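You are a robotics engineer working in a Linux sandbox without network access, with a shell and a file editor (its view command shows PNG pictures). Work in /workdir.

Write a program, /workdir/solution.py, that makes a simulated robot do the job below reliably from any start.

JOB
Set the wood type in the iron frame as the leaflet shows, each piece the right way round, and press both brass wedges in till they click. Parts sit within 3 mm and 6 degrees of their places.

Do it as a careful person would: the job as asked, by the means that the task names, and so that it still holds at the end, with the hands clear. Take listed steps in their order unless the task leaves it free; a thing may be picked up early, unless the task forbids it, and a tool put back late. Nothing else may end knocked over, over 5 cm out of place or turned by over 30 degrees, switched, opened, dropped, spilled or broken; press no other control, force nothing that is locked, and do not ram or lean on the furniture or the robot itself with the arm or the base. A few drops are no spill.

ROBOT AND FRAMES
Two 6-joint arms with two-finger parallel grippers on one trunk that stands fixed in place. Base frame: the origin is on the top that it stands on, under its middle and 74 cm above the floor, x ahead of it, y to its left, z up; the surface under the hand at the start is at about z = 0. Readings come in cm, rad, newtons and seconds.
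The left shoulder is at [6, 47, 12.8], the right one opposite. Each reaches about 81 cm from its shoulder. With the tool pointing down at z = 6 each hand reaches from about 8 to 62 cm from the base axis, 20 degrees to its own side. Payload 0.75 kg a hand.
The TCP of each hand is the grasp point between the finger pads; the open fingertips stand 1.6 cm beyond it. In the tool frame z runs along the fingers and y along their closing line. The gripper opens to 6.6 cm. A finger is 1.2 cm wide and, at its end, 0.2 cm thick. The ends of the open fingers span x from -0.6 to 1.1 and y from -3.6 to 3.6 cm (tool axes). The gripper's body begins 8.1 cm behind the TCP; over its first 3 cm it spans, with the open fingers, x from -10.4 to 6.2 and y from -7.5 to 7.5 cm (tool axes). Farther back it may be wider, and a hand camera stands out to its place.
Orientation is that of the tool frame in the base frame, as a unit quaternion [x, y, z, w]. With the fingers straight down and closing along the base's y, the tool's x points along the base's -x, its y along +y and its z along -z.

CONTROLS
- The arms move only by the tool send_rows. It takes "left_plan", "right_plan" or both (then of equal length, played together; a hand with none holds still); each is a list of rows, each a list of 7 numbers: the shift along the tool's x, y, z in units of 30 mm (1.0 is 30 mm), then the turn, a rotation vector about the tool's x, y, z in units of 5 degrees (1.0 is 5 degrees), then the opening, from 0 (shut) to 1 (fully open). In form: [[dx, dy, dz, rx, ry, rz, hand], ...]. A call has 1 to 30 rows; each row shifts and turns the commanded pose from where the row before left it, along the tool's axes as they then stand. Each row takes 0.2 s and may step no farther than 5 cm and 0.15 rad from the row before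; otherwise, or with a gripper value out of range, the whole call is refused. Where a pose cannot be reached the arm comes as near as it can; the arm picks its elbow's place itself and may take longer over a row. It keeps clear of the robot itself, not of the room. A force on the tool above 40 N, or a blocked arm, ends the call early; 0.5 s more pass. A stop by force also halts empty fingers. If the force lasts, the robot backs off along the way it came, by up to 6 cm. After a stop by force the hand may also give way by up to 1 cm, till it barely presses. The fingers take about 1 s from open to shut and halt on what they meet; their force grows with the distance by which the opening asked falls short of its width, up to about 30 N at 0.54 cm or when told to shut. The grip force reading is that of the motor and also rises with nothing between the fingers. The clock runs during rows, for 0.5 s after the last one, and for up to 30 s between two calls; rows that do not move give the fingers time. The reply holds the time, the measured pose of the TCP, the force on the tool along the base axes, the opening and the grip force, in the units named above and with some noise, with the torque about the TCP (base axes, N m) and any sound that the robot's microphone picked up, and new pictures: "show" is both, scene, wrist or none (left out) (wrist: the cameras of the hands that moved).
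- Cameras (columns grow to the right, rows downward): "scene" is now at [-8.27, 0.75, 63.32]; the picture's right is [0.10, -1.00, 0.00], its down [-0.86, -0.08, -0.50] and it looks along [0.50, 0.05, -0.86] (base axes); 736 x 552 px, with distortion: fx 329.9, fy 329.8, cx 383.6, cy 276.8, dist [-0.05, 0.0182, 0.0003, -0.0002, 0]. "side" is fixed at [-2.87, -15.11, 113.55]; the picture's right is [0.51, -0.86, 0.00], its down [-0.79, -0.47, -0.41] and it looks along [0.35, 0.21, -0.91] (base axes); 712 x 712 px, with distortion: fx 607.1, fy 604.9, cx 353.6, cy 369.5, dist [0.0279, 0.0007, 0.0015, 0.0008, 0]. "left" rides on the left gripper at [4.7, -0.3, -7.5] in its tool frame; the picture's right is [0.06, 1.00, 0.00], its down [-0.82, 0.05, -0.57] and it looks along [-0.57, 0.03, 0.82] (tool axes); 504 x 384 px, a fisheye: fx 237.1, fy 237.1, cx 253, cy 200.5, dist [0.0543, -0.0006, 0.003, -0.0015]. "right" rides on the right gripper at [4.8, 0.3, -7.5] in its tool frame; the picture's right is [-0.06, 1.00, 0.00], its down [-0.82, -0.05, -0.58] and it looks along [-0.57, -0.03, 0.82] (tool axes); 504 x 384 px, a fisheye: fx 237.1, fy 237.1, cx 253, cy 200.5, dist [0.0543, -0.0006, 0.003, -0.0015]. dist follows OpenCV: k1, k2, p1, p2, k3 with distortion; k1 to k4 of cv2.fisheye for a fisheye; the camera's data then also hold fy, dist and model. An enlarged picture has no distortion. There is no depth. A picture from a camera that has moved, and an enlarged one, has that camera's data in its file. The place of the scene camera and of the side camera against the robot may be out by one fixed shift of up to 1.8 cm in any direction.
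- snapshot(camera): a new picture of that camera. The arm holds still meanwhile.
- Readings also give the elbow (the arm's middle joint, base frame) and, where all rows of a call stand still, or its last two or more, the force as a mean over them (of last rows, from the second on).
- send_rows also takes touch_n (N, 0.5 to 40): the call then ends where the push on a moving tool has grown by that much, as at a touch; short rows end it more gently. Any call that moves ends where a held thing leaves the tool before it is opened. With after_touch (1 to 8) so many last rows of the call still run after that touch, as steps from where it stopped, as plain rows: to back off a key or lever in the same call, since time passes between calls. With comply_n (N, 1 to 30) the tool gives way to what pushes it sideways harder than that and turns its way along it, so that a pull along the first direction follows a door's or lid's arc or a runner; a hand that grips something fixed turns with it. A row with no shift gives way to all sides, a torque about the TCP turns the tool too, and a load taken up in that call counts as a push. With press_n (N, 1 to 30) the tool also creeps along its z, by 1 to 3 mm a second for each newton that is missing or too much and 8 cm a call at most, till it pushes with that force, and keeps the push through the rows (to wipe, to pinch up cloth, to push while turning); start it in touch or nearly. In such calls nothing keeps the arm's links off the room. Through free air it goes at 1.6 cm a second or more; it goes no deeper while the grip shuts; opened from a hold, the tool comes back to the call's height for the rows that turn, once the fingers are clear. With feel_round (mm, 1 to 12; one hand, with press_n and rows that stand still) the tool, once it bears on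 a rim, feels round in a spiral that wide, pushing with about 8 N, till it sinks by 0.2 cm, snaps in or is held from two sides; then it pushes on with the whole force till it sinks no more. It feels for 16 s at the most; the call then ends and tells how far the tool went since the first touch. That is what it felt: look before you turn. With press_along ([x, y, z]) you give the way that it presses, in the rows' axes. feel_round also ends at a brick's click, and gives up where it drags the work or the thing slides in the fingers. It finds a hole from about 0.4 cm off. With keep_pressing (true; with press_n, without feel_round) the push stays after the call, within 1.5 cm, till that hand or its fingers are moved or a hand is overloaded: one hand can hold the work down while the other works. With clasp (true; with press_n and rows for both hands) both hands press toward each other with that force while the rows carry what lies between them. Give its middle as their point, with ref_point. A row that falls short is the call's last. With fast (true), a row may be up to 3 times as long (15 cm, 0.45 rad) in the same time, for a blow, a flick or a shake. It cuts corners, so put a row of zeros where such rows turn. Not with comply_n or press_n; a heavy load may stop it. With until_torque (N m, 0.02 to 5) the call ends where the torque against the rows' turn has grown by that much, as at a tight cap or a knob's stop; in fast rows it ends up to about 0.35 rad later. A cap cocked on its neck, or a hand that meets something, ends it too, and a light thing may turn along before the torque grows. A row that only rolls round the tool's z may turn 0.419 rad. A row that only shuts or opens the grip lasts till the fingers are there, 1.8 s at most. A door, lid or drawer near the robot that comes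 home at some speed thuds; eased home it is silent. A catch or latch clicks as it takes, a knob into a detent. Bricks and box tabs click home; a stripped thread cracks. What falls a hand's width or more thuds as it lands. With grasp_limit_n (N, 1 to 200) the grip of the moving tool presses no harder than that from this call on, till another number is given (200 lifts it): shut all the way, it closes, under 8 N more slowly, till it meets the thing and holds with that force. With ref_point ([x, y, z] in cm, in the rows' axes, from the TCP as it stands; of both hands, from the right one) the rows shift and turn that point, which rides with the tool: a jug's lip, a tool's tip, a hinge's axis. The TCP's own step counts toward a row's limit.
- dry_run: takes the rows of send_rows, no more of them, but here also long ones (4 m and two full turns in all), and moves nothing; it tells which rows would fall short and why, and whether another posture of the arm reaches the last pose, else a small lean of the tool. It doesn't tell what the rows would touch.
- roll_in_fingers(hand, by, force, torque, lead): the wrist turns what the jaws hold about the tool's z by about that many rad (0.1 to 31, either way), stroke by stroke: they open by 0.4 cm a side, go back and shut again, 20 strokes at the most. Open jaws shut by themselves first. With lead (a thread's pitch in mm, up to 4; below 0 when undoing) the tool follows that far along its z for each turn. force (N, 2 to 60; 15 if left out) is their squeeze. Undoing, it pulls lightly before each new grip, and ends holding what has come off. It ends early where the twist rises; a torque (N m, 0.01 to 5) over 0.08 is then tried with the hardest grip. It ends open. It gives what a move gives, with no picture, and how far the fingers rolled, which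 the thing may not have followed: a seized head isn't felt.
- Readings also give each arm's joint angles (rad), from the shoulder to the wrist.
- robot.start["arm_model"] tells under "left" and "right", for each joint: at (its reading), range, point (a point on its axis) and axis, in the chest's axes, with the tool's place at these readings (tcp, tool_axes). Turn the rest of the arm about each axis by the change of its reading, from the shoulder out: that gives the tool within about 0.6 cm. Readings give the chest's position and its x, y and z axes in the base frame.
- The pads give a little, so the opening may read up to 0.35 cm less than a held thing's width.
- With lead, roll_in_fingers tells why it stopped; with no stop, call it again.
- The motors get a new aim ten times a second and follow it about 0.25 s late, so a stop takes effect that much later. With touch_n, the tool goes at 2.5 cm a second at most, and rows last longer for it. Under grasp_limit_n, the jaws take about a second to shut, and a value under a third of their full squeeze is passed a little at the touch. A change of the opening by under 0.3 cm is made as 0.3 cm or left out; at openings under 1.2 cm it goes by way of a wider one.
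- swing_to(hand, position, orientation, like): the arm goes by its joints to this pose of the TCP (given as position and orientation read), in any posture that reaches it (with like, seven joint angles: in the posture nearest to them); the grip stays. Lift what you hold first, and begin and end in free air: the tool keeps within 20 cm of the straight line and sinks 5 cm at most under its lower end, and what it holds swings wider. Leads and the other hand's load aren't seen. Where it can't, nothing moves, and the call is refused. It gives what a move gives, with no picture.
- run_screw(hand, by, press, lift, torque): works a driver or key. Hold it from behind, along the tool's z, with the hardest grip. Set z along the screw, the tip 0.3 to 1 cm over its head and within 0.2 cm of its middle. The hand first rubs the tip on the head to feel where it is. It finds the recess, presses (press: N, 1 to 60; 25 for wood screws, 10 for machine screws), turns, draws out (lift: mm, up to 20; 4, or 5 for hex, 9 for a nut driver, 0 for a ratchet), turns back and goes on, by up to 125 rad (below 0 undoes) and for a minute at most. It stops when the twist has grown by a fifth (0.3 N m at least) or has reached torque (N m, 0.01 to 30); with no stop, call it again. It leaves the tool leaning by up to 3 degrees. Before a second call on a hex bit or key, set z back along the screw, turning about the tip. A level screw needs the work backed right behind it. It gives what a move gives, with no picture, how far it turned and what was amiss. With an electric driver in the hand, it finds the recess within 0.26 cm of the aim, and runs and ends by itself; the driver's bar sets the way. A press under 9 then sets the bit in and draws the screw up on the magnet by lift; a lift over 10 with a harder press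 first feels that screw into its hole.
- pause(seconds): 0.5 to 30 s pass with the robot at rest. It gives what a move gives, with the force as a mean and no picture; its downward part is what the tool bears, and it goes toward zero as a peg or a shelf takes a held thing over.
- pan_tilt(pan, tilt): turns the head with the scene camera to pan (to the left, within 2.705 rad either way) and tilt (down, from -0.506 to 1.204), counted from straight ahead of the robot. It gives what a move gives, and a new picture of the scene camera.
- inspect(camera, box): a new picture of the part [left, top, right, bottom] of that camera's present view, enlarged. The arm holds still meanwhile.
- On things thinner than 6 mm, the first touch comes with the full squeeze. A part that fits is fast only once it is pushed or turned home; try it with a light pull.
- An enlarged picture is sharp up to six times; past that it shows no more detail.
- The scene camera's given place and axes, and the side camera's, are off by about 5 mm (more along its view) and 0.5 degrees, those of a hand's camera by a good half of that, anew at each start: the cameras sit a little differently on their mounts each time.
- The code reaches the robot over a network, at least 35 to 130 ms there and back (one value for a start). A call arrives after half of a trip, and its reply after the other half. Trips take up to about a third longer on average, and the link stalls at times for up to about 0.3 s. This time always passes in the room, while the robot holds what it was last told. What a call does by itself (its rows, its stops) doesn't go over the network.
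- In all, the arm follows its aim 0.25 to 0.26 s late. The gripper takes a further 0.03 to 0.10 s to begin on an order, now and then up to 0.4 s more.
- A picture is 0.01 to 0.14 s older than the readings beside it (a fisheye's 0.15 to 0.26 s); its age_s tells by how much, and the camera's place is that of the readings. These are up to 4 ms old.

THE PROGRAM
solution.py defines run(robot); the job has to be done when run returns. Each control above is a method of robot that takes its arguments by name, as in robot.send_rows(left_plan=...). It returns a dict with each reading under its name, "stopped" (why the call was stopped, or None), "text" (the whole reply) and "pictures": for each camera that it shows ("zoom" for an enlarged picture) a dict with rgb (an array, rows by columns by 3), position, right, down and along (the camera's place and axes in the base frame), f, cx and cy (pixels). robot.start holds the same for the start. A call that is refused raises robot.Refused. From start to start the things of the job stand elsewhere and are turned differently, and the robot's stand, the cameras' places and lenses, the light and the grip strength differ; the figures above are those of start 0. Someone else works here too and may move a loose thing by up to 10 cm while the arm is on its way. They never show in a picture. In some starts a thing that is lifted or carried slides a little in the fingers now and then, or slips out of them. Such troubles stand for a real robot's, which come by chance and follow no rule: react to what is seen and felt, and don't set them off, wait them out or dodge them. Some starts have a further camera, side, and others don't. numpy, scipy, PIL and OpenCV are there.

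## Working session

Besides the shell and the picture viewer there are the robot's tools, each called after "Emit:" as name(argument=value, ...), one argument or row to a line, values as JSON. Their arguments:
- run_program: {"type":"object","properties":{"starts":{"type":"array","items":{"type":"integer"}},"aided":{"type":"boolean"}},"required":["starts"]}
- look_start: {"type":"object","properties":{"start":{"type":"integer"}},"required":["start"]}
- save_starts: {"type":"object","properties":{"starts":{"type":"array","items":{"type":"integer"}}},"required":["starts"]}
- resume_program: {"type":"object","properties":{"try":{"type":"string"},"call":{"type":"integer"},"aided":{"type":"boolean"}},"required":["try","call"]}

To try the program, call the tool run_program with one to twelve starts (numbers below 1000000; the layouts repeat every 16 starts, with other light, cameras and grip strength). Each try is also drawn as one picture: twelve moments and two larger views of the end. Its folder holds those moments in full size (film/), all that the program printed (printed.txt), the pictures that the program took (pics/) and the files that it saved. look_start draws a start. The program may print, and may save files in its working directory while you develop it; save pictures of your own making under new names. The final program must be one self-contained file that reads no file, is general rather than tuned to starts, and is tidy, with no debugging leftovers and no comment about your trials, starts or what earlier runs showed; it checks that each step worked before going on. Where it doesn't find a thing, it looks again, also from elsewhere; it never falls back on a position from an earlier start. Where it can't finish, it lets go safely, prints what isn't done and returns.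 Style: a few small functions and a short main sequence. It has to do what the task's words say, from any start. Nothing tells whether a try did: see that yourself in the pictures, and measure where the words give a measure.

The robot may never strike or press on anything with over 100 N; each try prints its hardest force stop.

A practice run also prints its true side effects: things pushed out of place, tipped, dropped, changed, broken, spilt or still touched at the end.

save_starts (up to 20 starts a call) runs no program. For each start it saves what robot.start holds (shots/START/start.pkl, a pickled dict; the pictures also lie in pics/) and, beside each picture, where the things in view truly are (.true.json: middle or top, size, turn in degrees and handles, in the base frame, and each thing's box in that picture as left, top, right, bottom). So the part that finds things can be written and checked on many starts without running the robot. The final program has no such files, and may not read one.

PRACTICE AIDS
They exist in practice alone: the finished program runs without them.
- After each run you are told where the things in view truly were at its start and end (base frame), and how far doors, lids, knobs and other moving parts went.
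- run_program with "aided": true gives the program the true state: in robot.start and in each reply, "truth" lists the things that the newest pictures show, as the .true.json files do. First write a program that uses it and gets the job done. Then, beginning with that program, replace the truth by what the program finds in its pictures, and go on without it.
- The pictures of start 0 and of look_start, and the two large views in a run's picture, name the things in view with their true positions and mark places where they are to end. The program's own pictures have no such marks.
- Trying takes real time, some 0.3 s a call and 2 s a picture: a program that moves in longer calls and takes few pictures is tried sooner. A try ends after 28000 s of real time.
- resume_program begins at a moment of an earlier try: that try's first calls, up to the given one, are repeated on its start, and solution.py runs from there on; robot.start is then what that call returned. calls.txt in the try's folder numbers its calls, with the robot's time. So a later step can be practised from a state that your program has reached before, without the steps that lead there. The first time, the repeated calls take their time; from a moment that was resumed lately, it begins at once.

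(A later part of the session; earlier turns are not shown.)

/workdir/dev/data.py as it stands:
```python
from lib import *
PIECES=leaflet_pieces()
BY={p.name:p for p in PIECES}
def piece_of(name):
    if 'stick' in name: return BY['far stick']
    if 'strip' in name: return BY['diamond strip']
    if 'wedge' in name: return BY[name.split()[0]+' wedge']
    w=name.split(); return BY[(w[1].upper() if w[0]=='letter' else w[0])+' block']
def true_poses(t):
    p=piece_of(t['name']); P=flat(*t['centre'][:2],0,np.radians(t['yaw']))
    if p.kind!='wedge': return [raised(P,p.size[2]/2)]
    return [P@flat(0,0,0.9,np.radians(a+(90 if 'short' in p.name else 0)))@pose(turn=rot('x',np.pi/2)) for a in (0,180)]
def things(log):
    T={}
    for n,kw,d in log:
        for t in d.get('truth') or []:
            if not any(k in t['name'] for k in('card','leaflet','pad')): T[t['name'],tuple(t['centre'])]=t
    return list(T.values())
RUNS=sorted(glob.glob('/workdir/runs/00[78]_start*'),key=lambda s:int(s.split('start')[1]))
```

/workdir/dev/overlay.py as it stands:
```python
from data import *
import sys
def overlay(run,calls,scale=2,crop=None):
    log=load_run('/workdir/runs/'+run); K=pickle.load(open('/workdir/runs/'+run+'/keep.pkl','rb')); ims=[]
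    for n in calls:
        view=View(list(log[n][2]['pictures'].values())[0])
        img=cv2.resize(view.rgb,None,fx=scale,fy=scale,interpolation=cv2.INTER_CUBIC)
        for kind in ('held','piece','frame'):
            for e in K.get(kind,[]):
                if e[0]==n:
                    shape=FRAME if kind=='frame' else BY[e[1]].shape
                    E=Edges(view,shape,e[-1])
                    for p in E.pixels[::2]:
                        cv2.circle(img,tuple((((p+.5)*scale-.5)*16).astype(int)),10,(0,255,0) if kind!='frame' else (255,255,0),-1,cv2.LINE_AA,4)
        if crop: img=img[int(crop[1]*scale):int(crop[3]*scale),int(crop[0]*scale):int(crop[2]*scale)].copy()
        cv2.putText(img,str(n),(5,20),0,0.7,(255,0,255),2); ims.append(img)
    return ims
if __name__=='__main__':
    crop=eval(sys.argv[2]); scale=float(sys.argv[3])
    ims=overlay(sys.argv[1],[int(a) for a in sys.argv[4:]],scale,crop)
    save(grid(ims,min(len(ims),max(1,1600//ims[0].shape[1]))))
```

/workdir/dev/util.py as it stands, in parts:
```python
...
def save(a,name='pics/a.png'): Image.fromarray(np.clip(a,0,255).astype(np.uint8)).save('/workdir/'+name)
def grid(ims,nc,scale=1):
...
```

Emit:
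run_program(
  starts=[18,19,20,21,22,23,24,25,26,27,28,30],
  aided=true,
)

```text
start 18: the program ran to its end; ended at 1104 s after 504 calls; force stops 0; side effects: none; picture: runs/020_start18/film.png
truly, at the start (base frame, cm): star type block middle [39.9, 39.8, 1.2], turned 36.0 degrees; letter s type block middle [49.3, 7.9, 1.2], turned 156.0 degrees; letter k type block middle [23.7, 17.9, 1.2], turned 110.0 degrees; letter n type block middle [38.0, 33.4, 1.2], turned 74.0 degrees; letter a type block middle [38.0, 14.7, 1.2], turned 63.0 degrees; letter h type block middle [30.6, 30.0, 1.2], turned 25.0 degrees; letter t type block middle [18.9, 6.6, 1.2], turned 52.0 degrees; heart type block middle [16.2, 29.6, 1.2], turned -144.0 degrees; diamond border strip middle [41.1, -27.1, 1.2], turned -179.0 degrees; spacing stick middle [19.5, -11.5, 0.7], turned -103.0 degrees; spacing stick middle [24.8, -37.3, 0.7], turned 7.0 degrees; long brass wedge middle [40.1, -50.4, 0.9], turned 49.0 degrees; short brass wedge middle [46.2, -51.2, 0.9], turned 40.0 degrees; type layout card middle [65.0, 20.2, 10.7], turned -100.0 degrees; leaflet middle [64.6, -29.4, 13.3], turned -94.0 degrees
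truly, at the end (base frame, cm): star type block middle [35.0, 4.5, 3.2], turned -90.0 degrees; letter s type block middle [35.0, 2.1, 3.2], turned 90.0 degrees; letter k type block middle [35.1, -0.5, 3.2], turned -90.0 degrees; letter n type block middle [35.1, -3.2, 3.2], turned 90.0 degrees; letter a type block middle [35.1, -6.1, 3.2], turned -90.0 degrees; letter h type block middle [35.1, -8.9, 3.2], turned 90.0 degrees; letter t type block middle [35.1, -11.4, 3.2], turned -90.0 degrees; heart type block middle [35.1, -13.7, 3.2], turned -90.0 degrees; diamond border strip middle [39.9, -5.0, 3.2], turned 90.0 degrees; spacing stick middle [38.3, -5.0, 2.7], turned -90.0 degrees; spacing stick middle [31.9, -5.0, 2.7], turned 90.0 degrees; long brass wedge middle [29.9, -5.0, 3.1], turned 91.0 degrees; short brass wedge middle [35.1, -15.9, 3.1], turned -91.0 degrees
The type is set, and both wedges have clicked.

start 19: the program ran to its end; ended at 1030 s after 452 calls; force stops 0; side effects: none; picture: runs/020_start19/film.png
truly, at the start (base frame, cm): star type block middle [18.3, 33.9, 1.2], turned -60.0 degrees; letter s type block middle [37.1, 22.2, 1.2], turned 88.0 degrees; letter k type block middle [38.6, 33.8, 1.2], turned -112.0 degrees; letter n type block middle [25.9, 31.5, 1.2], turned 153.0 degrees; letter a type block middle [38.3, 14.6, 1.2], turned -6.0 degrees; letter h type block middle [32.2, 27.7, 1.2], turned -152.0 degrees; letter t type block middle [39.3, -4.3, 1.2], turned -25.0 degrees; heart type block middle [27.4, 20.2, 1.2], turned 8.0 degrees; diamond border strip middle [10.7, 1.0, 1.2], turned -91.0 degrees; spacing stick middle [5.8, -23.5, 0.7], turned -159.0 degrees; spacing stick middle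 [29.0, -52.0, 0.7], turned 21.0 degrees; long brass wedge middle [29.6, -40.8, 0.9], turned 40.0 degrees; short brass wedge middle [29.4, -27.7, 0.9], turned 124.0 degrees; type layout card middle [55.3, 19.9, 10.7], turned -100.0 degrees; leaflet middle [54.3, -24.2, 13.3], turned -93.0 degrees
truly, at the end (base frame, cm): star type block middle [25.1, 9.5, 3.2], turned -90.0 degrees; letter s type block middle [25.1, 7.1, 3.2], turned 90.0 degrees; letter k type block middle [25.1, 4.5, 3.2], turned -90.0 degrees; letter n type block middle [25.1, 1.8, 3.2], turned 90.0 degrees; letter a type block middle [25.1, -1.1, 3.2], turned -90.0 degrees; letter h type block middle [25.1, -3.9, 3.2], turned -90.0 degrees; letter t type block middle [25.1, -6.4, 3.2], turned -90.0 degrees; heart type block middle [25.1, -8.7, 3.2], turned -90.0 degrees; diamond border strip middle [30.0, 0.0, 3.2], turned -90.0 degrees; spacing stick middle [28.3, 0.0, 2.7], turned 90.0 degrees; spacing stick middle [21.9, 0.0, 2.7], turned 90.0 degrees; long brass wedge middle [19.9, -0.3, 3.8], turned -91.0 degrees; short brass wedge middle [29.4, -27.7, 0.9], turned 124.0 degrees; leaflet middle [54.3, -24.2, 13.3], turned -93.0 degrees; ink pad middle [51.5, -56.0, 0.8], turned -82.0 degrees; type layout card middle [55.3, 19.9, 10.7], turned -100.0 degrees
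Looking again, because the long wedge is not where it was.
Looking again, because the long wedge is not where it was.
Looking again, because the long wedge cannot be made out in the hand.
Looking again, because there is no room to put the long wedge down.
Looking again, because there is no room to put the long wedge down.
Looking again, because there is no room to put the long wedge down.
Looking again, because there is no room to put the long wedge down.
Trouble in clearing the right hand: there is no room to put the long wedge down.
Not done: the long wedge is not in its place.
Not done: the short wedge is not in its place.

start 20: the program ran to its end; ended at 1088 s after 534 calls; force stops 0; side effects: none; picture: runs/020_start20/film.png
truly, at the start (base frame, cm): star type block middle [20.7, 37.8, 1.2], turned 144.0 degrees; letter s type block middle [45.2, 23.6, 1.2], turned -132.0 degrees; letter k type block middle [26.6, 23.6, 1.2], turned -10.0 degrees; letter n type block middle [10.7, 21.5, 1.2], turned 168.0 degrees; letter a type block middle [39.3, 43.0, 1.2], turned -23.0 degrees; letter h type block middle [36.1, 23.8, 1.2], turned -9.0 degrees; letter t type block middle [12.3, 12.9, 1.2], turned -129.0 degrees; heart type block middle [30.4, 33.1, 1.2], turned -19.0 degrees; diamond border strip middle [24.2, -21.2, 1.2], turned 4.0 degrees; spacing stick middle [30.8, -25.9, 0.7], turned 2.0 degrees; spacing stick middle [14.7, -1.7, 0.7], turned 96.0 degrees; long brass wedge middle [27.8, -42.2, 0.9], turned -55.0 degrees; short brass wedge middle [37.6, -33.5, 0.9], turned 64.0 degrees; leaflet middle [57.4, -19.4, 13.3], turned -89.0 degrees; type layout card middle [60.4, 24.5, 10.7], turned -81.0 degrees
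truly, at the end (base frame, cm): star type block middle [30.1, 9.5, 3.2], turned -90.0 degrees; letter s type block middle [30.1, 7.1, 3.2], turned -90.0 degrees; letter k type block middle [30.1, 4.5, 3.2], turned -90.0 degrees; letter n type block middle [30.1, 1.8, 3.2], turned -90.0 degrees; letter a type block middle [30.1, -1.1, 3.2], turned -90.0 degrees; letter h type block middle [30.1, -3.9, 3.2], turned -90.0 degrees; letter t type block middle [30.1, -6.4, 3.2], turned -90.0 degrees; heart type block middle [30.1, -8.7, 3.2], turned -90.0 degrees; diamond border strip middle [35.0, 0.0, 3.2], turned -90.0 degrees; spacing stick middle [27.0, 0.0, 2.7], turned 90.0 degrees; spacing stick middle [33.3, 0.0, 2.7], turned 90.0 degrees; long brass wedge middle [24.9, 0.0, 3.1], turned 90.0 degrees; short brass wedge middle [30.1, -10.9, 3.1], turned -91.0 degrees
The type is set, and both wedges have clicked.

start 21: the program ran to its end; ended at 1111 s after 544 calls; force stops 0; side effects: none; picture: runs/020_start21/film.png
truly, at the start (base frame, cm): star type block middle [30.4, 51.4, 1.2], turned 11.0 degrees; letter s type block middle [42.5, 21.4, 1.2], turned 95.0 degrees; letter k type block middle [11.1, -4.9, 1.2], turned 170.0 degrees; letter n type block middle [46.9, 47.4, 1.2], turned 147.0 degrees; letter a type block middle [35.9, 46.1, 1.2], turned -174.0 degrees; letter h type block middle [24.7, 28.0, 1.2], turned 139.0 degrees; letter t type block middle [29.9, 35.7, 1.2], turned 12.0 degrees; heart type block middle [11.5, 12.6, 1.2], turned 73.0 degrees; diamond border strip middle [32.2, -18.4, 1.2], turned 174.0 degrees; spacing stick middle [21.5, -24.0, 0.7], turned 174.0 degrees; spacing stick middle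 [26.9, -36.1, 0.7], turned 2.0 degrees; long brass wedge middle [10.2, -30.6, 0.9], turned 83.0 degrees; short brass wedge middle [42.0, -49.1, 0.9], turned 38.0 degrees; type layout card middle [58.1, 22.6, 10.7], turned -84.0 degrees; leaflet middle [58.7, -19.4, 13.3], turned -85.0 degrees
truly, at the end (base frame, cm): star type block middle [30.2, 9.5, 3.2], turned -90.0 degrees; letter s type block middle [30.2, 7.1, 3.2], turned 90.0 degrees; letter k type block middle [30.1, 4.5, 3.2], turned -90.0 degrees; letter n type block middle [30.1, 1.8, 3.2], turned 90.0 degrees; letter a type block middle [30.1, -1.1, 3.2], turned -90.0 degrees; letter h type block middle [30.1, -3.9, 3.2], turned 90.0 degrees; letter t type block middle [30.1, -6.4, 3.2], turned -90.0 degrees; heart type block middle [30.1, -8.7, 3.2], turned -91.0 degrees; diamond border strip middle [35.0, 0.0, 3.2], turned 90.0 degrees; spacing stick middle [33.3, 0.0, 2.7], turned 90.0 degrees; spacing stick middle [27.0, -0.1, 2.7], turned 90.0 degrees; long brass wedge middle [24.9, 0.0, 3.1], turned 90.0 degrees; short brass wedge middle [30.1, -10.9, 3.1], turned -90.0 degrees
Looking again, because the diamond strip was not seen in its place.
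The type is set, and both wedges have clicked.

start 22: the program ran to its end; ended at 1180 s after 568 calls; force stops 0; side effects: none; picture: runs/020_start22/film.png
truly, at the start (base frame, cm): star type block middle [22.8, 20.4, 1.2], turned 3.0 degrees; letter s type block middle [38.4, 39.7, 1.2], turned -99.0 degrees; letter k type block middle [31.9, 49.5, 1.2], turned -15.0 degrees; letter n type block middle [27.1, 35.9, 1.2], turned 74.0 degrees; letter a type block middle [47.8, 21.7, 1.2], turned 113.0 degrees; letter h type block middle [10.5, 3.6, 1.2], turned -81.0 degrees; letter t type block middle [29.4, 24.4, 1.2], turned -47.0 degrees; heart type block middle [43.2, 8.6, 1.2], turned 148.0 degrees; diamond border strip middle [27.4, -21.7, 1.2], turned 5.0 degrees; spacing stick middle [32.3, -27.0, 0.7], turned -5.0 degrees; spacing stick middle [34.0, -51.0, 0.7], turned -11.0 degrees; long brass wedge middle [23.1, -34.0, 0.9], turned 112.0 degrees; short brass wedge middle [34.6, -40.4, 0.9], turned -153.0 degrees; type layout card middle [62.2, 19.2, 10.7], turned -86.0 degrees; leaflet middle [58.6, -25.7, 13.3], turned -83.0 degrees
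truly, at the end (base frame, cm): star type block middle [30.1, 9.5, 3.2], turned -90.0 degrees; letter s type block middle [30.1, 7.1, 3.2], turned -90.0 degrees; letter k type block middle [30.1, 4.5, 3.2], turned -90.0 degrees; letter n type block middle [30.1, 1.8, 3.2], turned 90.0 degrees; letter a type block middle [30.1, -1.1, 3.2], turned -90.0 degrees; letter h type block middle [30.1, -3.9, 3.2], turned -90.0 degrees; letter t type block middle [30.1, -6.4, 3.2], turned -90.0 degrees; heart type block middle [30.1, -8.7, 3.2], turned -90.0 degrees; diamond border strip middle [35.0, 0.0, 3.2], turned 90.0 degrees; spacing stick middle [26.9, 0.0, 2.7], turned 90.0 degrees; spacing stick middle [33.3, 0.0, 2.7], turned -90.0 degrees; long brass wedge middle [25.0, 0.0, 3.1], turned 91.0 degrees; short brass wedge middle [30.1, -10.9, 3.1], turned -90.0 degrees
The type is set, and both wedges have clicked.

start 23: the program ran to its end; ended at 1305 s after 642 calls; force stops 0; side effects: none; picture: runs/020_start23/film.png
truly, at the start (base frame, cm): star type block middle [45.9, 22.9, 1.2], turned -166.0 degrees; letter s type block middle [29.6, 51.0, 1.2], turned -19.0 degrees; letter k type block middle [18.9, 33.2, 1.2], turned -153.0 degrees; letter n type block middle [22.1, 24.7, 1.2], turned 104.0 degrees; letter a type block middle [46.4, 50.4, 1.2], turned -133.0 degrees; letter h type block middle [32.6, 32.5, 1.2], turned -113.0 degrees; letter t type block middle [37.8, 38.6, 1.2], turned 27.0 degrees; heart type block middle [39.7, 57.7, 1.2], turned 154.0 degrees; diamond border strip middle [41.9, -21.3, 1.2], turned 119.0 degrees; spacing stick middle [14.1, -28.9, 0.7], turned -85.0 degrees; spacing stick middle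 [36.6, -43.2, 0.7], turned -151.0 degrees; long brass wedge middle [19.7, -12.0, 0.9], turned 48.0 degrees; short brass wedge middle [20.9, -20.6, 0.9], turned -176.0 degrees; leaflet middle [61.7, -19.2, 13.3], turned -88.0 degrees; type layout card middle [60.0, 23.8, 10.7], turned -82.0 degrees
truly, at the end (base frame, cm): star type block middle [35.2, 14.5, 3.2], turned -90.0 degrees; letter s type block middle [35.1, 12.1, 3.2], turned -90.0 degrees; letter k type block middle [35.1, 9.5, 3.2], turned -90.0 degrees; letter n type block middle [35.1, 6.8, 3.2], turned 90.0 degrees; letter a type block middle [35.1, 3.9, 3.2], turned -90.0 degrees; letter h type block middle [35.1, 1.1, 3.2], turned -90.0 degrees; letter t type block middle [35.0, -1.4, 3.2], turned -90.0 degrees; heart type block middle [35.0, -3.7, 3.2], turned -90.0 degrees; diamond border strip middle [40.0, 5.0, 3.2], turned 90.0 degrees; spacing stick middle [38.3, 5.0, 2.7], turned 90.0 degrees; spacing stick middle [31.9, 4.9, 2.7], turned -91.0 degrees; long brass wedge middle [30.0, 5.0, 3.1], turned 90.0 degrees; short brass wedge middle [35.1, -5.9, 3.1], turned -90.0 degrees
Looking again, because the diamond strip is not where it was.
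Looking again, because the diamond strip is not where it was.
The type is set, and both wedges have clicked.

start 24: the program ran to its end; ended at 1160 s after 530 calls; force stops 0; side effects: none; picture: runs/020_start24/film.png
truly, at the start (base frame, cm): star type block middle [14.6, -9.7, 1.2], turned -105.0 degrees; letter s type block middle [22.2, 30.8, 1.2], turned -51.0 degrees; letter k type block middle [23.2, 24.3, 1.2], turned -2.0 degrees; letter n type block middle [36.6, 44.0, 1.2], turned 98.0 degrees; letter a type block middle [28.8, 21.1, 1.2], turned -176.0 degrees; letter h type block middle [11.0, 32.9, 1.2], turned 69.0 degrees; letter t type block middle [51.5, 28.4, 1.2], turned 115.0 degrees; heart type block middle [43.5, 13.6, 1.2], turned 31.0 degrees; diamond border strip middle [18.8, -25.1, 1.2], turned -62.0 degrees; spacing stick middle [37.4, -28.1, 0.7], turned -162.0 degrees; spacing stick middle [35.1, -51.3, 0.7], turned -118.0 degrees; long brass wedge middle [22.4, -39.9, 0.9], turned 44.0 degrees; short brass wedge middle [44.6, -42.7, 0.9], turned -78.0 degrees; type layout card middle [64.6, 20.4, 10.7], turned -88.0 degrees; leaflet middle [65.1, -24.9, 13.3], turned -93.0 degrees
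truly, at the end (base frame, cm): star type block middle [35.0, 4.5, 3.2], turned -90.0 degrees; letter s type block middle [35.1, 2.1, 3.2], turned -90.0 degrees; letter k type block middle [35.1, -0.5, 3.2], turned -90.0 degrees; letter n type block middle [35.1, -3.2, 3.2], turned 90.0 degrees; letter a type block middle [35.1, -6.1, 3.2], turned -90.0 degrees; letter h type block middle [35.1, -8.9, 3.2], turned -90.0 degrees; letter t type block middle [35.1, -11.4, 3.2], turned -90.0 degrees; heart type block middle [35.1, -13.7, 3.2], turned -90.0 degrees; diamond border strip middle [39.9, -5.0, 3.2], turned -90.0 degrees; spacing stick middle [38.3, -5.1, 2.7], turned -90.0 degrees; spacing stick middle [31.9, -5.0, 2.7], turned -90.0 degrees; long brass wedge middle [29.9, -5.0, 3.1], turned 90.0 degrees; short brass wedge middle [35.1, -15.9, 3.1], turned -90.0 degrees
The type is set, and both wedges have clicked.

start 25: the program ran to its end; ended at 1358 s after 609 calls; force stops 0; side effects: none; picture: runs/020_start25/film.png
truly, at the start (base frame, cm): star type block middle [46.3, 6.0, 1.2], turned 133.0 degrees; letter s type block middle [23.8, 6.8, 1.2], turned -91.0 degrees; letter k type block middle [47.2, 15.9, 1.2], turned -57.0 degrees; letter n type block middle [16.4, 31.7, 1.2], turned -45.0 degrees; letter a type block middle [33.6, 7.5, 1.2], turned -10.0 degrees; letter h type block middle [17.5, 0.9, 1.2], turned -30.0 degrees; letter t type block middle [21.7, 22.8, 1.2], turned -76.0 degrees; heart type block middle [33.8, 29.0, 1.2], turned 129.0 degrees; diamond border strip middle [39.5, -42.7, 1.2], turned -95.0 degrees; spacing stick middle [30.5, -63.3, 0.7], turned -2.0 degrees; spacing stick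 middle [18.4, -33.5, 0.7], turned -29.0 degrees; long brass wedge middle [46.0, -37.6, 0.9], turned 108.0 degrees; short brass wedge middle [44.8, -54.0, 0.9], turned -54.0 degrees; type layout card middle [65.7, 7.7, 10.7], turned -96.0 degrees; leaflet middle [61.2, -35.6, 13.3], turned -95.0 degrees
truly, at the end (base frame, cm): star type block middle [35.1, -5.5, 3.2], turned -90.0 degrees; letter s type block middle [35.1, -7.9, 3.2], turned -90.0 degrees; letter k type block middle [35.1, -10.5, 3.2], turned -90.0 degrees; letter n type block middle [35.1, -13.2, 3.2], turned 90.0 degrees; letter a type block middle [35.1, -16.1, 3.2], turned -90.0 degrees; letter h type block middle [35.1, -18.9, 3.2], turned -90.0 degrees; letter t type block middle [35.1, -21.4, 3.2], turned -90.0 degrees; heart type block middle [35.1, -23.7, 3.2], turned -90.0 degrees; diamond border strip middle [40.0, -15.0, 3.2], turned -90.0 degrees; spacing stick middle [32.0, -15.0, 2.7], turned 90.0 degrees; spacing stick middle [38.3, -15.0, 2.7], turned -90.0 degrees; long brass wedge middle [29.9, -15.0, 3.1], turned 90.0 degrees; short brass wedge middle [35.1, -25.8, 3.1], turned -90.0 degrees; leaflet middle [61.2, -35.6, 13.3], turned -95.0 degrees
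Looking again, because the long wedge is not where it was.
The type is set, and both wedges have clicked.

start 26: the program ran to its end; ended at 1077 s after 495 calls; force stops 0; side effects: none; picture: runs/020_start26/film.png
truly, at the start (base frame, cm): star type block middle [40.7, 50.3, 1.2], turned -178.0 degrees; letter s type block middle [25.0, 36.6, 1.2], turned -73.0 degrees; letter k type block middle [46.2, 25.1, 1.2], turned -132.0 degrees; letter n type block middle [30.8, 55.0, 1.2], turned -113.0 degrees; letter a type block middle [12.0, 32.2, 1.2], turned 89.0 degrees; letter h type block middle [14.0, 8.0, 1.2], turned 54.0 degrees; letter t type block middle [27.4, 28.4, 1.2], turned -122.0 degrees; heart type block middle [41.6, 36.5, 1.2], turned 33.0 degrees; diamond border strip middle [27.5, -13.1, 1.2], turned -6.0 degrees; spacing stick middle [38.9, -21.7, 0.7], turned 171.0 degrees; spacing stick middle [26.3, -30.3, 0.7], turned 11.0 degrees; long brass wedge middle [28.2, -38.9, 0.9], turned -132.0 degrees; short brass wedge middle [46.4, -38.0, 0.9], turned 108.0 degrees; leaflet middle [64.0, -14.2, 13.3], turned -93.0 degrees; type layout card middle [65.6, 30.0, 10.7], turned -93.0 degrees
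truly, at the end (base frame, cm): star type block middle [35.2, 14.5, 3.2], turned -90.0 degrees; letter s type block middle [35.1, 12.1, 3.2], turned -90.0 degrees; letter k type block middle [35.1, 9.5, 3.2], turned -90.0 degrees; letter n type block middle [35.1, 6.8, 3.2], turned 90.0 degrees; letter a type block middle [35.1, 3.9, 3.2], turned -90.0 degrees; letter h type block middle [35.1, 1.1, 3.2], turned 90.0 degrees; letter t type block middle [35.1, -1.4, 3.2], turned -90.0 degrees; heart type block middle [35.0, -3.7, 3.2], turned -90.0 degrees; diamond border strip middle [40.0, 5.0, 3.2], turned -90.0 degrees; spacing stick middle [31.9, 5.0, 2.7], turned 90.0 degrees; spacing stick middle [38.3, 5.0, 2.7], turned -90.0 degrees; long brass wedge middle [30.0, 5.0, 3.1], turned 90.0 degrees; short brass wedge middle [35.1, -5.9, 3.1], turned -90.0 degrees
The type is set, and both wedges have clicked.

start 27: the program ran to its end; ended at 1148 s after 559 calls; force stops 0; side effects: none; picture: runs/020_start27/film.png
truly, at the start (base frame, cm): star type block middle [47.2, 8.6, 1.2], turned 170.0 degrees; letter s type block middle [27.1, 21.9, 1.2], turned 16.0 degrees; letter k type block middle [14.8, -4.6, 1.2], turned 5.0 degrees; letter n type block middle [14.1, 25.0, 1.2], turned -110.0 degrees; letter a type block middle [24.2, 32.8, 1.2], turned -70.0 degrees; letter h type block middle [45.6, 0.4, 1.2], turned -12.0 degrees; letter t type block middle [40.1, 18.7, 1.2], turned 27.0 degrees; heart type block middle [45.5, 23.9, 1.2], turned 88.0 degrees; diamond border strip middle [40.6, -18.8, 1.2], turned 45.0 degrees; spacing stick middle [9.8, -17.8, 0.7], turned 142.0 degrees; spacing stick middle [34.3,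 -51.0, 0.7], turned 2.0 degrees; long brass wedge middle [24.2, -39.5, 0.9], turned -94.0 degrees; short brass wedge middle [40.5, -33.7, 0.9], turned 109.0 degrees; leaflet middle [60.5, -20.8, 13.3], turned -91.0 degrees; type layout card middle [61.4, 20.9, 10.7], turned -85.0 degrees
truly, at the end (base frame, cm): star type block middle [30.2, 9.5, 3.2], turned -90.0 degrees; letter s type block middle [30.2, 7.1, 3.2], turned 90.0 degrees; letter k type block middle [30.1, 4.5, 3.2], turned -90.0 degrees; letter n type block middle [30.1, 1.8, 3.2], turned -90.0 degrees; letter a type block middle [30.1, -1.1, 3.2], turned -90.0 degrees; letter h type block middle [30.1, -3.9, 3.2], turned -90.0 degrees; letter t type block middle [30.1, -6.4, 3.2], turned -90.0 degrees; heart type block middle [30.1, -8.7, 3.2], turned -90.0 degrees; diamond border strip middle [35.0, 0.0, 3.2], turned 90.0 degrees; spacing stick middle [33.3, 0.0, 2.7], turned 90.0 degrees; spacing stick middle [27.0, 0.0, 2.7], turned 90.0 degrees; long brass wedge middle [24.9, 0.0, 3.1], turned 89.0 degrees; short brass wedge middle [30.1, -10.9, 3.1], turned -89.0 degrees
Looking again, because the right arm was stopped: stopped in row 8 (right hand): the held thing left the tool; the commanded pose is now the measured one.
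The type is set, and both wedges have clicked.

start 28: the program ran to its end; ended at 1345 s after 659 calls; force stops 0; side effects: none; picture: runs/020_start28/film.png
truly, at the start (base frame, cm): star type block middle [27.9, 49.1, 1.2], turned 172.0 degrees; letter s type block middle [42.8, 14.3, 1.2], turned 163.0 degrees; letter k type block middle [44.1, -1.0, 1.2], turned -146.0 degrees; letter n type block middle [15.2, 27.1, 1.2], turned -4.0 degrees; letter a type block middle [36.1, 19.9, 1.2], turned -88.0 degrees; letter h type block middle [40.4, 37.2, 1.2], turned -163.0 degrees; letter t type block middle [18.1, 10.6, 1.2], turned -86.0 degrees; heart type block middle [24.5, 39.3, 1.2], turned -11.0 degrees; diamond border strip middle [30.6, -36.1, 1.2], turned 171.0 degrees; spacing stick middle [21.8, -24.8, 0.7], turned 0.0 degrees; spacing stick middle [23.7, -29.5, 0.7], turned 179.0 degrees; long brass wedge middle [24.1, -44.9, 0.9], turned 93.0 degrees; short brass wedge middle [30.9, -44.1, 0.9], turned 30.0 degrees; type layout card middle [57.0, 26.0, 10.7], turned -99.0 degrees; leaflet middle [60.4, -20.0, 13.3], turned -87.0 degrees
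truly, at the end (base frame, cm): star type block middle [30.1, 9.5, 3.2], turned -90.0 degrees; letter s type block middle [30.1, 7.1, 3.2], turned -90.0 degrees; letter k type block middle [30.1, 4.5, 3.2], turned -90.0 degrees; letter n type block middle [30.1, 1.8, 3.2], turned -90.0 degrees; letter a type block middle [30.1, -1.1, 3.2], turned -90.0 degrees; letter h type block middle [30.1, -3.9, 3.2], turned 90.0 degrees; letter t type block middle [30.1, -6.4, 3.2], turned -90.0 degrees; heart type block middle [30.1, -8.7, 3.2], turned -90.0 degrees; diamond border strip middle [35.0, 0.0, 3.2], turned 90.0 degrees; spacing stick middle [33.3, 0.0, 2.7], turned -90.0 degrees; spacing stick middle [26.9, 0.0, 2.7], turned -90.0 degrees; long brass wedge middle [24.9, 0.0, 3.1], turned 90.0 degrees; short brass wedge middle [30.1, -10.9, 3.1], turned -90.0 degrees; type layout card middle [57.0, 26.0, 10.7], turned -99.0 degrees
Looking again, because the diamond strip is not where it was.
Looking again, because the left hand met something on its way down.
The type is set, and both wedges have clicked.

start 30: the program ran to its end; ended at 1434 s after 623 calls; force stops 0; side effects: none; picture: runs/020_start30/film.png
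truly, at the start (base frame, cm): star type block middle [31.7, 10.8, 1.2], turned -139.0 degrees; letter s type block middle [26.5, 19.4, 1.2], turned -134.0 degrees; letter k type block middle [15.6, 0.5, 1.2], turned 17.0 degrees; letter n type block middle [36.5, 21.1, 1.2], turned 164.0 degrees; letter a type block middle [32.6, 35.6, 1.2], turned 47.0 degrees; letter h type block middle [45.5, -0.5, 1.2], turned 149.0 degrees; letter t type block middle [19.7, 28.8, 1.2], turned 151.0 degrees; heart type block middle [15.6, 35.7, 1.2], turned -132.0 degrees; diamond border strip middle [13.3, -26.1, 1.2], turned 3.0 degrees; spacing stick middle [28.5, -34.0, 0.7], turned 2.0 degrees; spacing stick middle [38.4, -54.8, 0.7], turned 104.0 degrees; long brass wedge middle [19.3, -41.9, 0.9], turned 119.0 degrees; short brass wedge middle [29.7, -52.2, 0.9], turned 15.0 degrees; type layout card middle [60.5, 13.3, 10.7], turned -87.0 degrees; leaflet middle [56.6, -28.7, 13.3], turned -89.0 degrees
truly, at the end (base frame, cm): star type block middle [30.1, -0.5, 3.2], turned -90.0 degrees; letter s type block middle [30.1, -2.9, 3.2], turned -90.0 degrees; letter k type block middle [30.1, -5.5, 3.2], turned -90.0 degrees; letter n type block middle [30.1, -8.2, 3.2], turned 90.0 degrees; letter a type block middle [30.1, -11.1, 3.2], turned -90.0 degrees; letter h type block middle [30.1, -13.9, 3.2], turned 90.0 degrees; letter t type block middle [30.1, -16.4, 3.2], turned -90.0 degrees; heart type block middle [30.1, -18.7, 3.2], turned -90.0 degrees; diamond border strip middle [34.9, -10.0, 3.2], turned -90.0 degrees; spacing stick middle [26.9, -10.0, 2.7], turned 90.0 degrees; spacing stick middle [33.3, -10.0, 2.7], turned 90.0 degrees; long brass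 wedge middle [24.9, -10.0, 3.1], turned -90.0 degrees; short brass wedge middle [30.1, -20.9, 3.1], turned -90.0 degrees; leaflet middle [56.6, -28.7, 13.3], turned -89.0 degrees
Looking again, because the right arm was stopped: row 6 steps farther than a row can; nothing moved.
The type is set, and both wedges have clicked.
```

```bash
cd /workdir && t(){ grep -v -e match -e route -e settle -e "  check " runs/$1/trace.txt | cut -c1-170; }; t 020_start19 | grep -e "wedge" -e TROUBLE | tail -n +3 | head -40; for s in 21 23 25 28 30; do echo == $s; t 020_start$s | grep -B4 TROUBLE | grep -v TRUE; done
```

```text
[394 845] MOVE long wedge right final 2.53 6.60 50.00 40.00
[397 863]       merits long wedge 0.52 0.45 0.50 0.39
[397 863] piece long wedge 0.49 69 0.91 [ 28.63 -41.03   0.89] [-0.04 -0.1  -0.  ]
[397 863] TROUBLE the long wedge is not where it was
[403 884]       merits short wedge 0.69 0.41 0.46 0.40
[404 884]       merits long wedge 0.80 0.43 0.50 0.41
[406 887] MOVE long wedge right final 3.03 6.60 50.00 40.00
[409 906]       merits long wedge 0.58 0.43 0.50 0.44
[409 906] piece long wedge 0.47 66 0.89 [ 28.63 -41.04   0.9 ] [-0.09  0.04 -0.  ]
[409 906] TROUBLE the long wedge is not where it was
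[415 927]       merits short wedge 0.69 0.41 0.46 0.40
[416 927]       merits long wedge 0.41 0.80 0.43 0.50
[418 930] MOVE long wedge right final 3.91 6.60 45.00 45.00
[421 949]       merits long wedge 0.68 0.43 0.49 0.46
[421 949] piece long wedge 0.66 93 0.95 [ 28.62 -41.02   0.9 ] [-0.11  0.09 -0.01]
[425 961] piece long wedge 0.41 51 0.29 [ 28.92 -41.35   0.87] [ 0.3  -0.33 -0.02]
[427 965] gripped long wedge 4.93 5.00 [ 0.1  -0.02  0.1  -0.09 -0.16  0.25]
[433 990] held long wedge 0.37 76 [-0.08 -0.08  0.18  0.   -0.08 -0.1 ]
[433 990] TROUBLE the long wedge cannot be made out in the hand
[434 992] TROUBLE there is no room to put the long wedge down
[435 994] TROUBLE there is no room to put the long wedge down
[436 996] TROUBLE there is no room to put the long wedge down
[437 999] TROUBLE there is no room to put the long wedge down
== 21
[104 245] piece diamond strip 0.32 185 0.00 [35.68  1.65  3.11] [ 0.01  0.34 -0.04]
[104 245] in frame diamond strip [  -0.1    -0.18    0.      0.     -0.   -178.92]
[104 245] TROUBLE the diamond strip was not seen in its place
== 23
[73 173] MOVE diamond strip right final 1.55 2.85 33.00 33.00
[76 184]       merits diamond strip 0.80
[76 184] piece diamond strip 0.89 624 0.90 [ 42.51 -22.69   0.97] [-0.17 -0.1  -0.17]
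[79 193] piece diamond strip 0.00 0 0.00 [ 41.81 -23.22   0.96] [-0.7  -0.53 -0.  ]
[79 193] TROUBLE the diamond strip is not where it was
--
[103 220]       merits long wedge 0.66 0.31 0.39 0.30
[103 220] MOVE diamond strip right final 2.15 2.85 33.00 33.00
[106 233]       merits diamond strip 0.72
[106 233] piece diamond strip 0.78 510 0.00 [ 40.44 -29.6    0.92] [ 0.68 -1.34 -0.23]
[106 233] TROUBLE the diamond strip is not where it was
== 25
[486 1052] MOVE long wedge right [ 19.  -16.    0.9] 2.53 3.80 19.00 19.00
[489 1069]       merits long wedge 0.76 0.41 0.49 0.47
[489 1069] piece long wedge 0.93 123 0.89 [ 46.77 -38.37   0.89] [ 0.15  0.11 -0.01]
[491 1073] piece long wedge 0.00 0 0.00 [ 46.74 -38.38   0.89] [-0.04 -0.01  0.  ]
[491 1073] TROUBLE the long wedge is not where it was
== 28
[73 178] errors [ 0.36  0.08 -0.4  -2.11  3.59 -1.29] [ 1.08 -0.88  0.07] [0.25 0.53 0.57]
[73 178] MOVE diamond strip right final 0.57 2.85 11.00 11.00
[76 188]       merits diamond strip 0.52
[76 188] piece diamond strip 0.61 368 0.00 [ 30.42 -36.3    0.97] [-0.69  0.78 -0.16]
[76 188] TROUBLE the diamond strip is not where it was
--
[420 833] held heart block 0.85 118 [ 0.05 -0.01 -0.13  0.08  2.01 -0.05]
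[426 840]    slip? 0.68 76 0.72 78
[426 840] held heart block 0.68 76 [-0.02 -0.03 -0.09 -0.01  2.86  0.01]
[426 840] frame left 1.00 132 [ 0.07 -0.03 -0.04  0.15 -0.09 -0.08]
[431 845] TROUBLE the left hand met something on its way down
== 30
[527 1168]       merits short wedge 0.60 0.40 0.47 0.56
[527 1168] piece short wedge 0.90 104 0.81 [ 14.2  -11.8    0.98] [ 0.14  0.03 -0.  ]
[533 1185] piece short wedge 1.00 100 1.00 [ 14.35 -11.73   1.  ] [0.16 0.07 0.01]
[535 1188] gripped short wedge 3.33 3.40 [-0.01  0.06  0.03  0.16 -0.03  0.07]
[537 1198] TROUBLE the right arm was stopped: row 6 steps farther than a row can; nothing moved
```

```bash
cd /workdir/dev && export OMP_NUM_THREADS=1 && python - <<'E'
from overlay import *
ims=overlay('020_start19',[397,421,425,433],1.6,(130,40,380,260))+overlay('020_start21',[104],1.05,(60,0,441,335))+overlay('020_start23',[106],1.05,(60,0,441,335))+overlay('020_start28',[76,426],1.05,(60,0,441,335))
save(grid([cv2.resize(i,(400,352)) for i in ims],4))
E
```

```text
(no output)
```

View /workdir/pics/a.png

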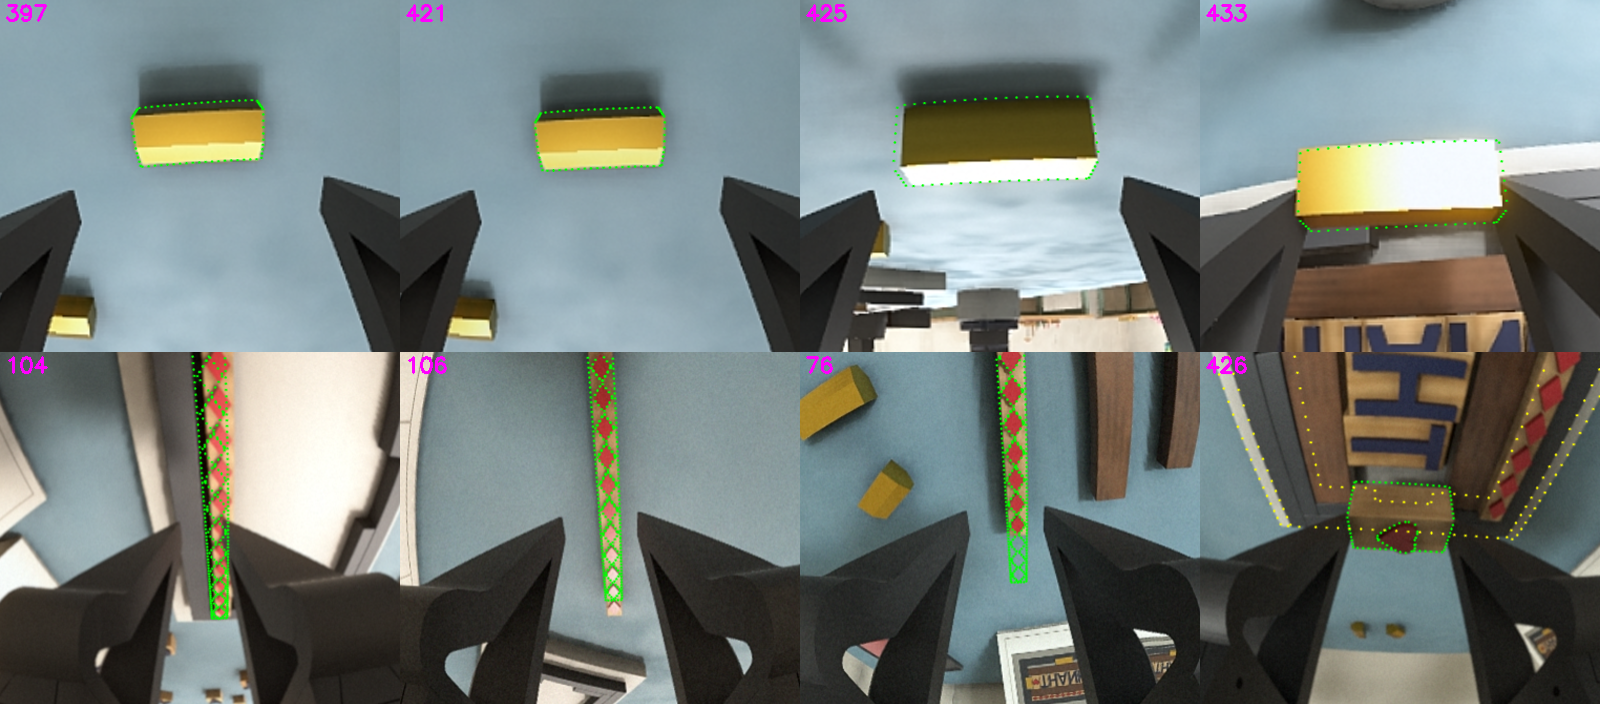

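```bash
cd /workdir && grep -v -e match -e route -e "  check " runs/020_start28/trace.txt | cut -c1-170 | grep -B34 "TROUBLE the left hand met" | grep -v -e "^\[41[0-9]" ; grep -e "  check " runs/020_start28/trace.txt | awk -F'[][ ]+' '$2>431 && $2<470' | cut -c1-120; cd dev; export OMP_NUM_THREADS=1; python replay.py 020 2>&1 | grep -e ended; cat t_held.py ev_held.py
```

```text
[395 782] held T block 0.94 113 [-0.03  0.03  0.23 -0.04  0.72  0.01]
[395 782] frame right 0.73 170 [ 0.16 -0.04 -0.05  0.28  0.2  -0.02]
[396 782] settle right [ 0.   -0.03 -0.07] [ 0.    2.22 -1.14 -1.65  2.19  0.  ]
[397 784] settle right [-0.03 -0.    0.07] [ 0.   -2.25  1.09  0.    0.    3.49]
[398 785] touch [-0.1   0.02 -0.1 ] [ 0.52  0.1  -0.01] aim [ 0.6 -0.   0. ] [0.3 0.9 2.2] 1.51
[398 785]    TRUE letter t type block [29.7, -7.0, 3.4] -90.00 tilt 1 true-believed [-0.87 -0.58  0.01]
[399 787] touch [-0.2  -0.31 -0.2 ] [-0.16 -0.15 -0.12] aim [-0.25 -0.    0.  ] [-5.2 -9.9 -1.1] 1.48
[399 787]    TRUE letter t type block [29.5, -6.3, 3.3] -90.00 tilt 1 true-believed [-0.9  -0.53  0.02]
[402 790] piece T block 0.73 100 0.00 [30.04 -7.28  3.09] [ 0.01 -0.09 -0.06]
[402 790] in frame T block [-0.07 -0.56 -0.06  0.   -0.   -0.29]
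[402 790]    TRUE letter t type block [29.5, -6.4, 3.2] -90.00 tilt 0 true-believed [-0.89 -0.54  0.11]
[402 790] MOVE heart block left final 1.23 5.80 22.00 22.00
[407 808]       merits heart block 0.75 0.53
[407 808] piece heart block 0.99 184 0.99 [24.95 38.37  1.27] [0.12 0.08 0.12]
[408 812] settle left [-0.19 -0.07  0.27] [ -9.18 -20.28   0.39  -3.34  16.67  -5.  ]
[409 813] settle left [-0.08 -0.05  0.15] [ -7.35 -10.24   0.     2.68   8.8  -11.45]
[420 833] held heart block 0.85 118 [ 0.05 -0.01 -0.13  0.08  2.01 -0.05]
[421 836] settle left [ 0.18 -0.13  0.37] [  0.     6.77 -27.51  12.09  21.87  -9.36]
[422 837] settle left [0.7  0.16 0.59] [  9.37  -3.38 -13.21   8.79  10.59  -2.49]
[423 838] settle left [0.09 0.07 0.02] [ 0.17 -1.05  0.56  6.11  0.53  0.  ]
[424 839] settle left [ 0.08  0.08 -0.16] [ 0.    0.    0.    5.13  0.   -5.94]
[426 840]    slip? 0.68 76 0.72 78
[426 840] held heart block 0.68 76 [-0.02 -0.03 -0.09 -0.01  2.86  0.01]
[426 840] frame left 1.00 132 [ 0.07 -0.03 -0.04  0.15 -0.09 -0.08]
[427 841] settle left [ 0.15 -0.15  0.7 ] [  0.    -3.8  -15.53   5.77  10.66  -5.46]
[428 842] settle left [ 0.09 -0.14  0.14] [  0.     5.33 -14.72   1.7    9.01  -1.26]
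[429 843] settle left [-0.09  0.28 -0.17] [0.   0.   0.   0.   8.37 0.  ]
[430 844] settle left [-0.13  0.33 -0.35] [ 0.    0.    0.    5.99 16.09  0.  ]
[431 845] TROUBLE the left hand met something on its way down
[448 878]    check diamond strip 0.92 0.91 [-0.05  0.01 -0.02  0.    0.    0.  ]
[448 878]    check star block 0.91 0.95 [ 0.02 -0.6   0.07 -0.    0.    0.  ]
[448 878]    check S block 0.93 0.83 [ 0.03 -0.62  0.09  0.   -0.   -0.14]
[448 878]    check K block 0.76 0.83 [ 0.01 -0.39  0.03  0.    0.   -0.02]
[448 878]    check N block 0.76 0.77 [ 0.07 -0.44  0.1  -0.    0.    0.02]
[448 878]    check A block 0.82 0.90 [-0.01 -0.29 -0.09 -0.   -0.   -0.16]
[448 878]    check H block 0.86 0.84 [-0.   -0.45  0.08 -0.   -0.   -0.02]
[448 878]    check T block 0.72 0.89 [-0.   -0.56 -0.06  0.   -0.    0.24]
[448 878]    check far stick 0.94 0.98 [-0.03  0.02 -0.01 -0.    0.    0.01]
[448 878]    check near stick 0.37 0.98 [  -0.01   -0.75   -0.01   -0.     -0.   -179.03]
from cases import *
out=[]; last={}
def tr(*a):
    if a[0]=='held': last['share']=a[2]
lib.trace=tr
carry={}
for run,log,c in cases('sight_held',sys.argv[2] if len(sys.argv)>2 else '*'):
    b=restore(log,c); arm=b.arm[c['arm']]; p=arm.held
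    n=c['n']
    while log[n][0]!='snapshot': n-=1
    b.robot.n=n-1; view=arm.look()
    key=(run,p.name,p.moves)
    if key in carry and n-carry[key][0]<8: arm.first_hold,arm.hold=carry[key][1:]
    r=sight_held(b,arm,view); carry[key]=(n,arm.first_hold,arm.hold)
    T=arm.hand(view.joints)@arm.hold
    out.append(dict(run=run,n=n,piece=p.name,caller='insert',slide=0,ok=r,share=last['share'],pose=T,true=true_at(log,n,p,T[:3,3]),frame=b.frame))
pickle.dump(out,open(f'/tmp/sight_{sys.argv[1]}.pkl','wb'))
src=open('ev_sight.py').read(); exec(src[:src.index('for k,o in R')])
for k,o in R.items():
    for kind in ('block','stick','strip','wedge'):
        xs=[x for x in o if kind in x['piece'] and 'e' in x]
        for x in xs: x['et']=np.degrees(np.arccos(np.abs(x['pose'][2,:3]).max()))-x['true']['tilt']
        sh=np.array([x['share'] for x in xs]); e=np.array([np.linalg.norm(x['e'][:2]) for x in xs if x['ok']])
        print(k,kind,len(xs),'fail',sum(not x['ok'] for x in xs),'share',np.percentile(sh,[0,5,50]),'err',np.percentile(e,[50,95,100]),'z',np.percentile([x['e'][2] for x in xs if x['ok']],[0,5,50,95,100]),'tilt',np.percentile([abs(x['et']) for x in xs if x['ok']],[50,95,100]))
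a,b=list(R.values())[0],list(R.values())[-1]
for x,y in zip(a,b):
    if 'e' in y and (not y['ok'] or not x['ok'] or np.abs(x['pose']-y['pose']).max()>0.2): print(x['run'],x['n'],x['piece'],'%.2f %.2f'%(x['share'],y['share']),x['e'],y['e'],'%.1f %.1f'%(x['et'],y['et']))
print('worst')
for y in b:
    if 'e' in y and 'wedge' not in y['piece'] and (abs(y['e'][2])>0.33 or abs(y['et'])>5): print(y['run'],y['n'],y['piece'],'%.2f'%y['share'],y['e'],'%.1f'%y['et'],y['true']['tilt'])
```

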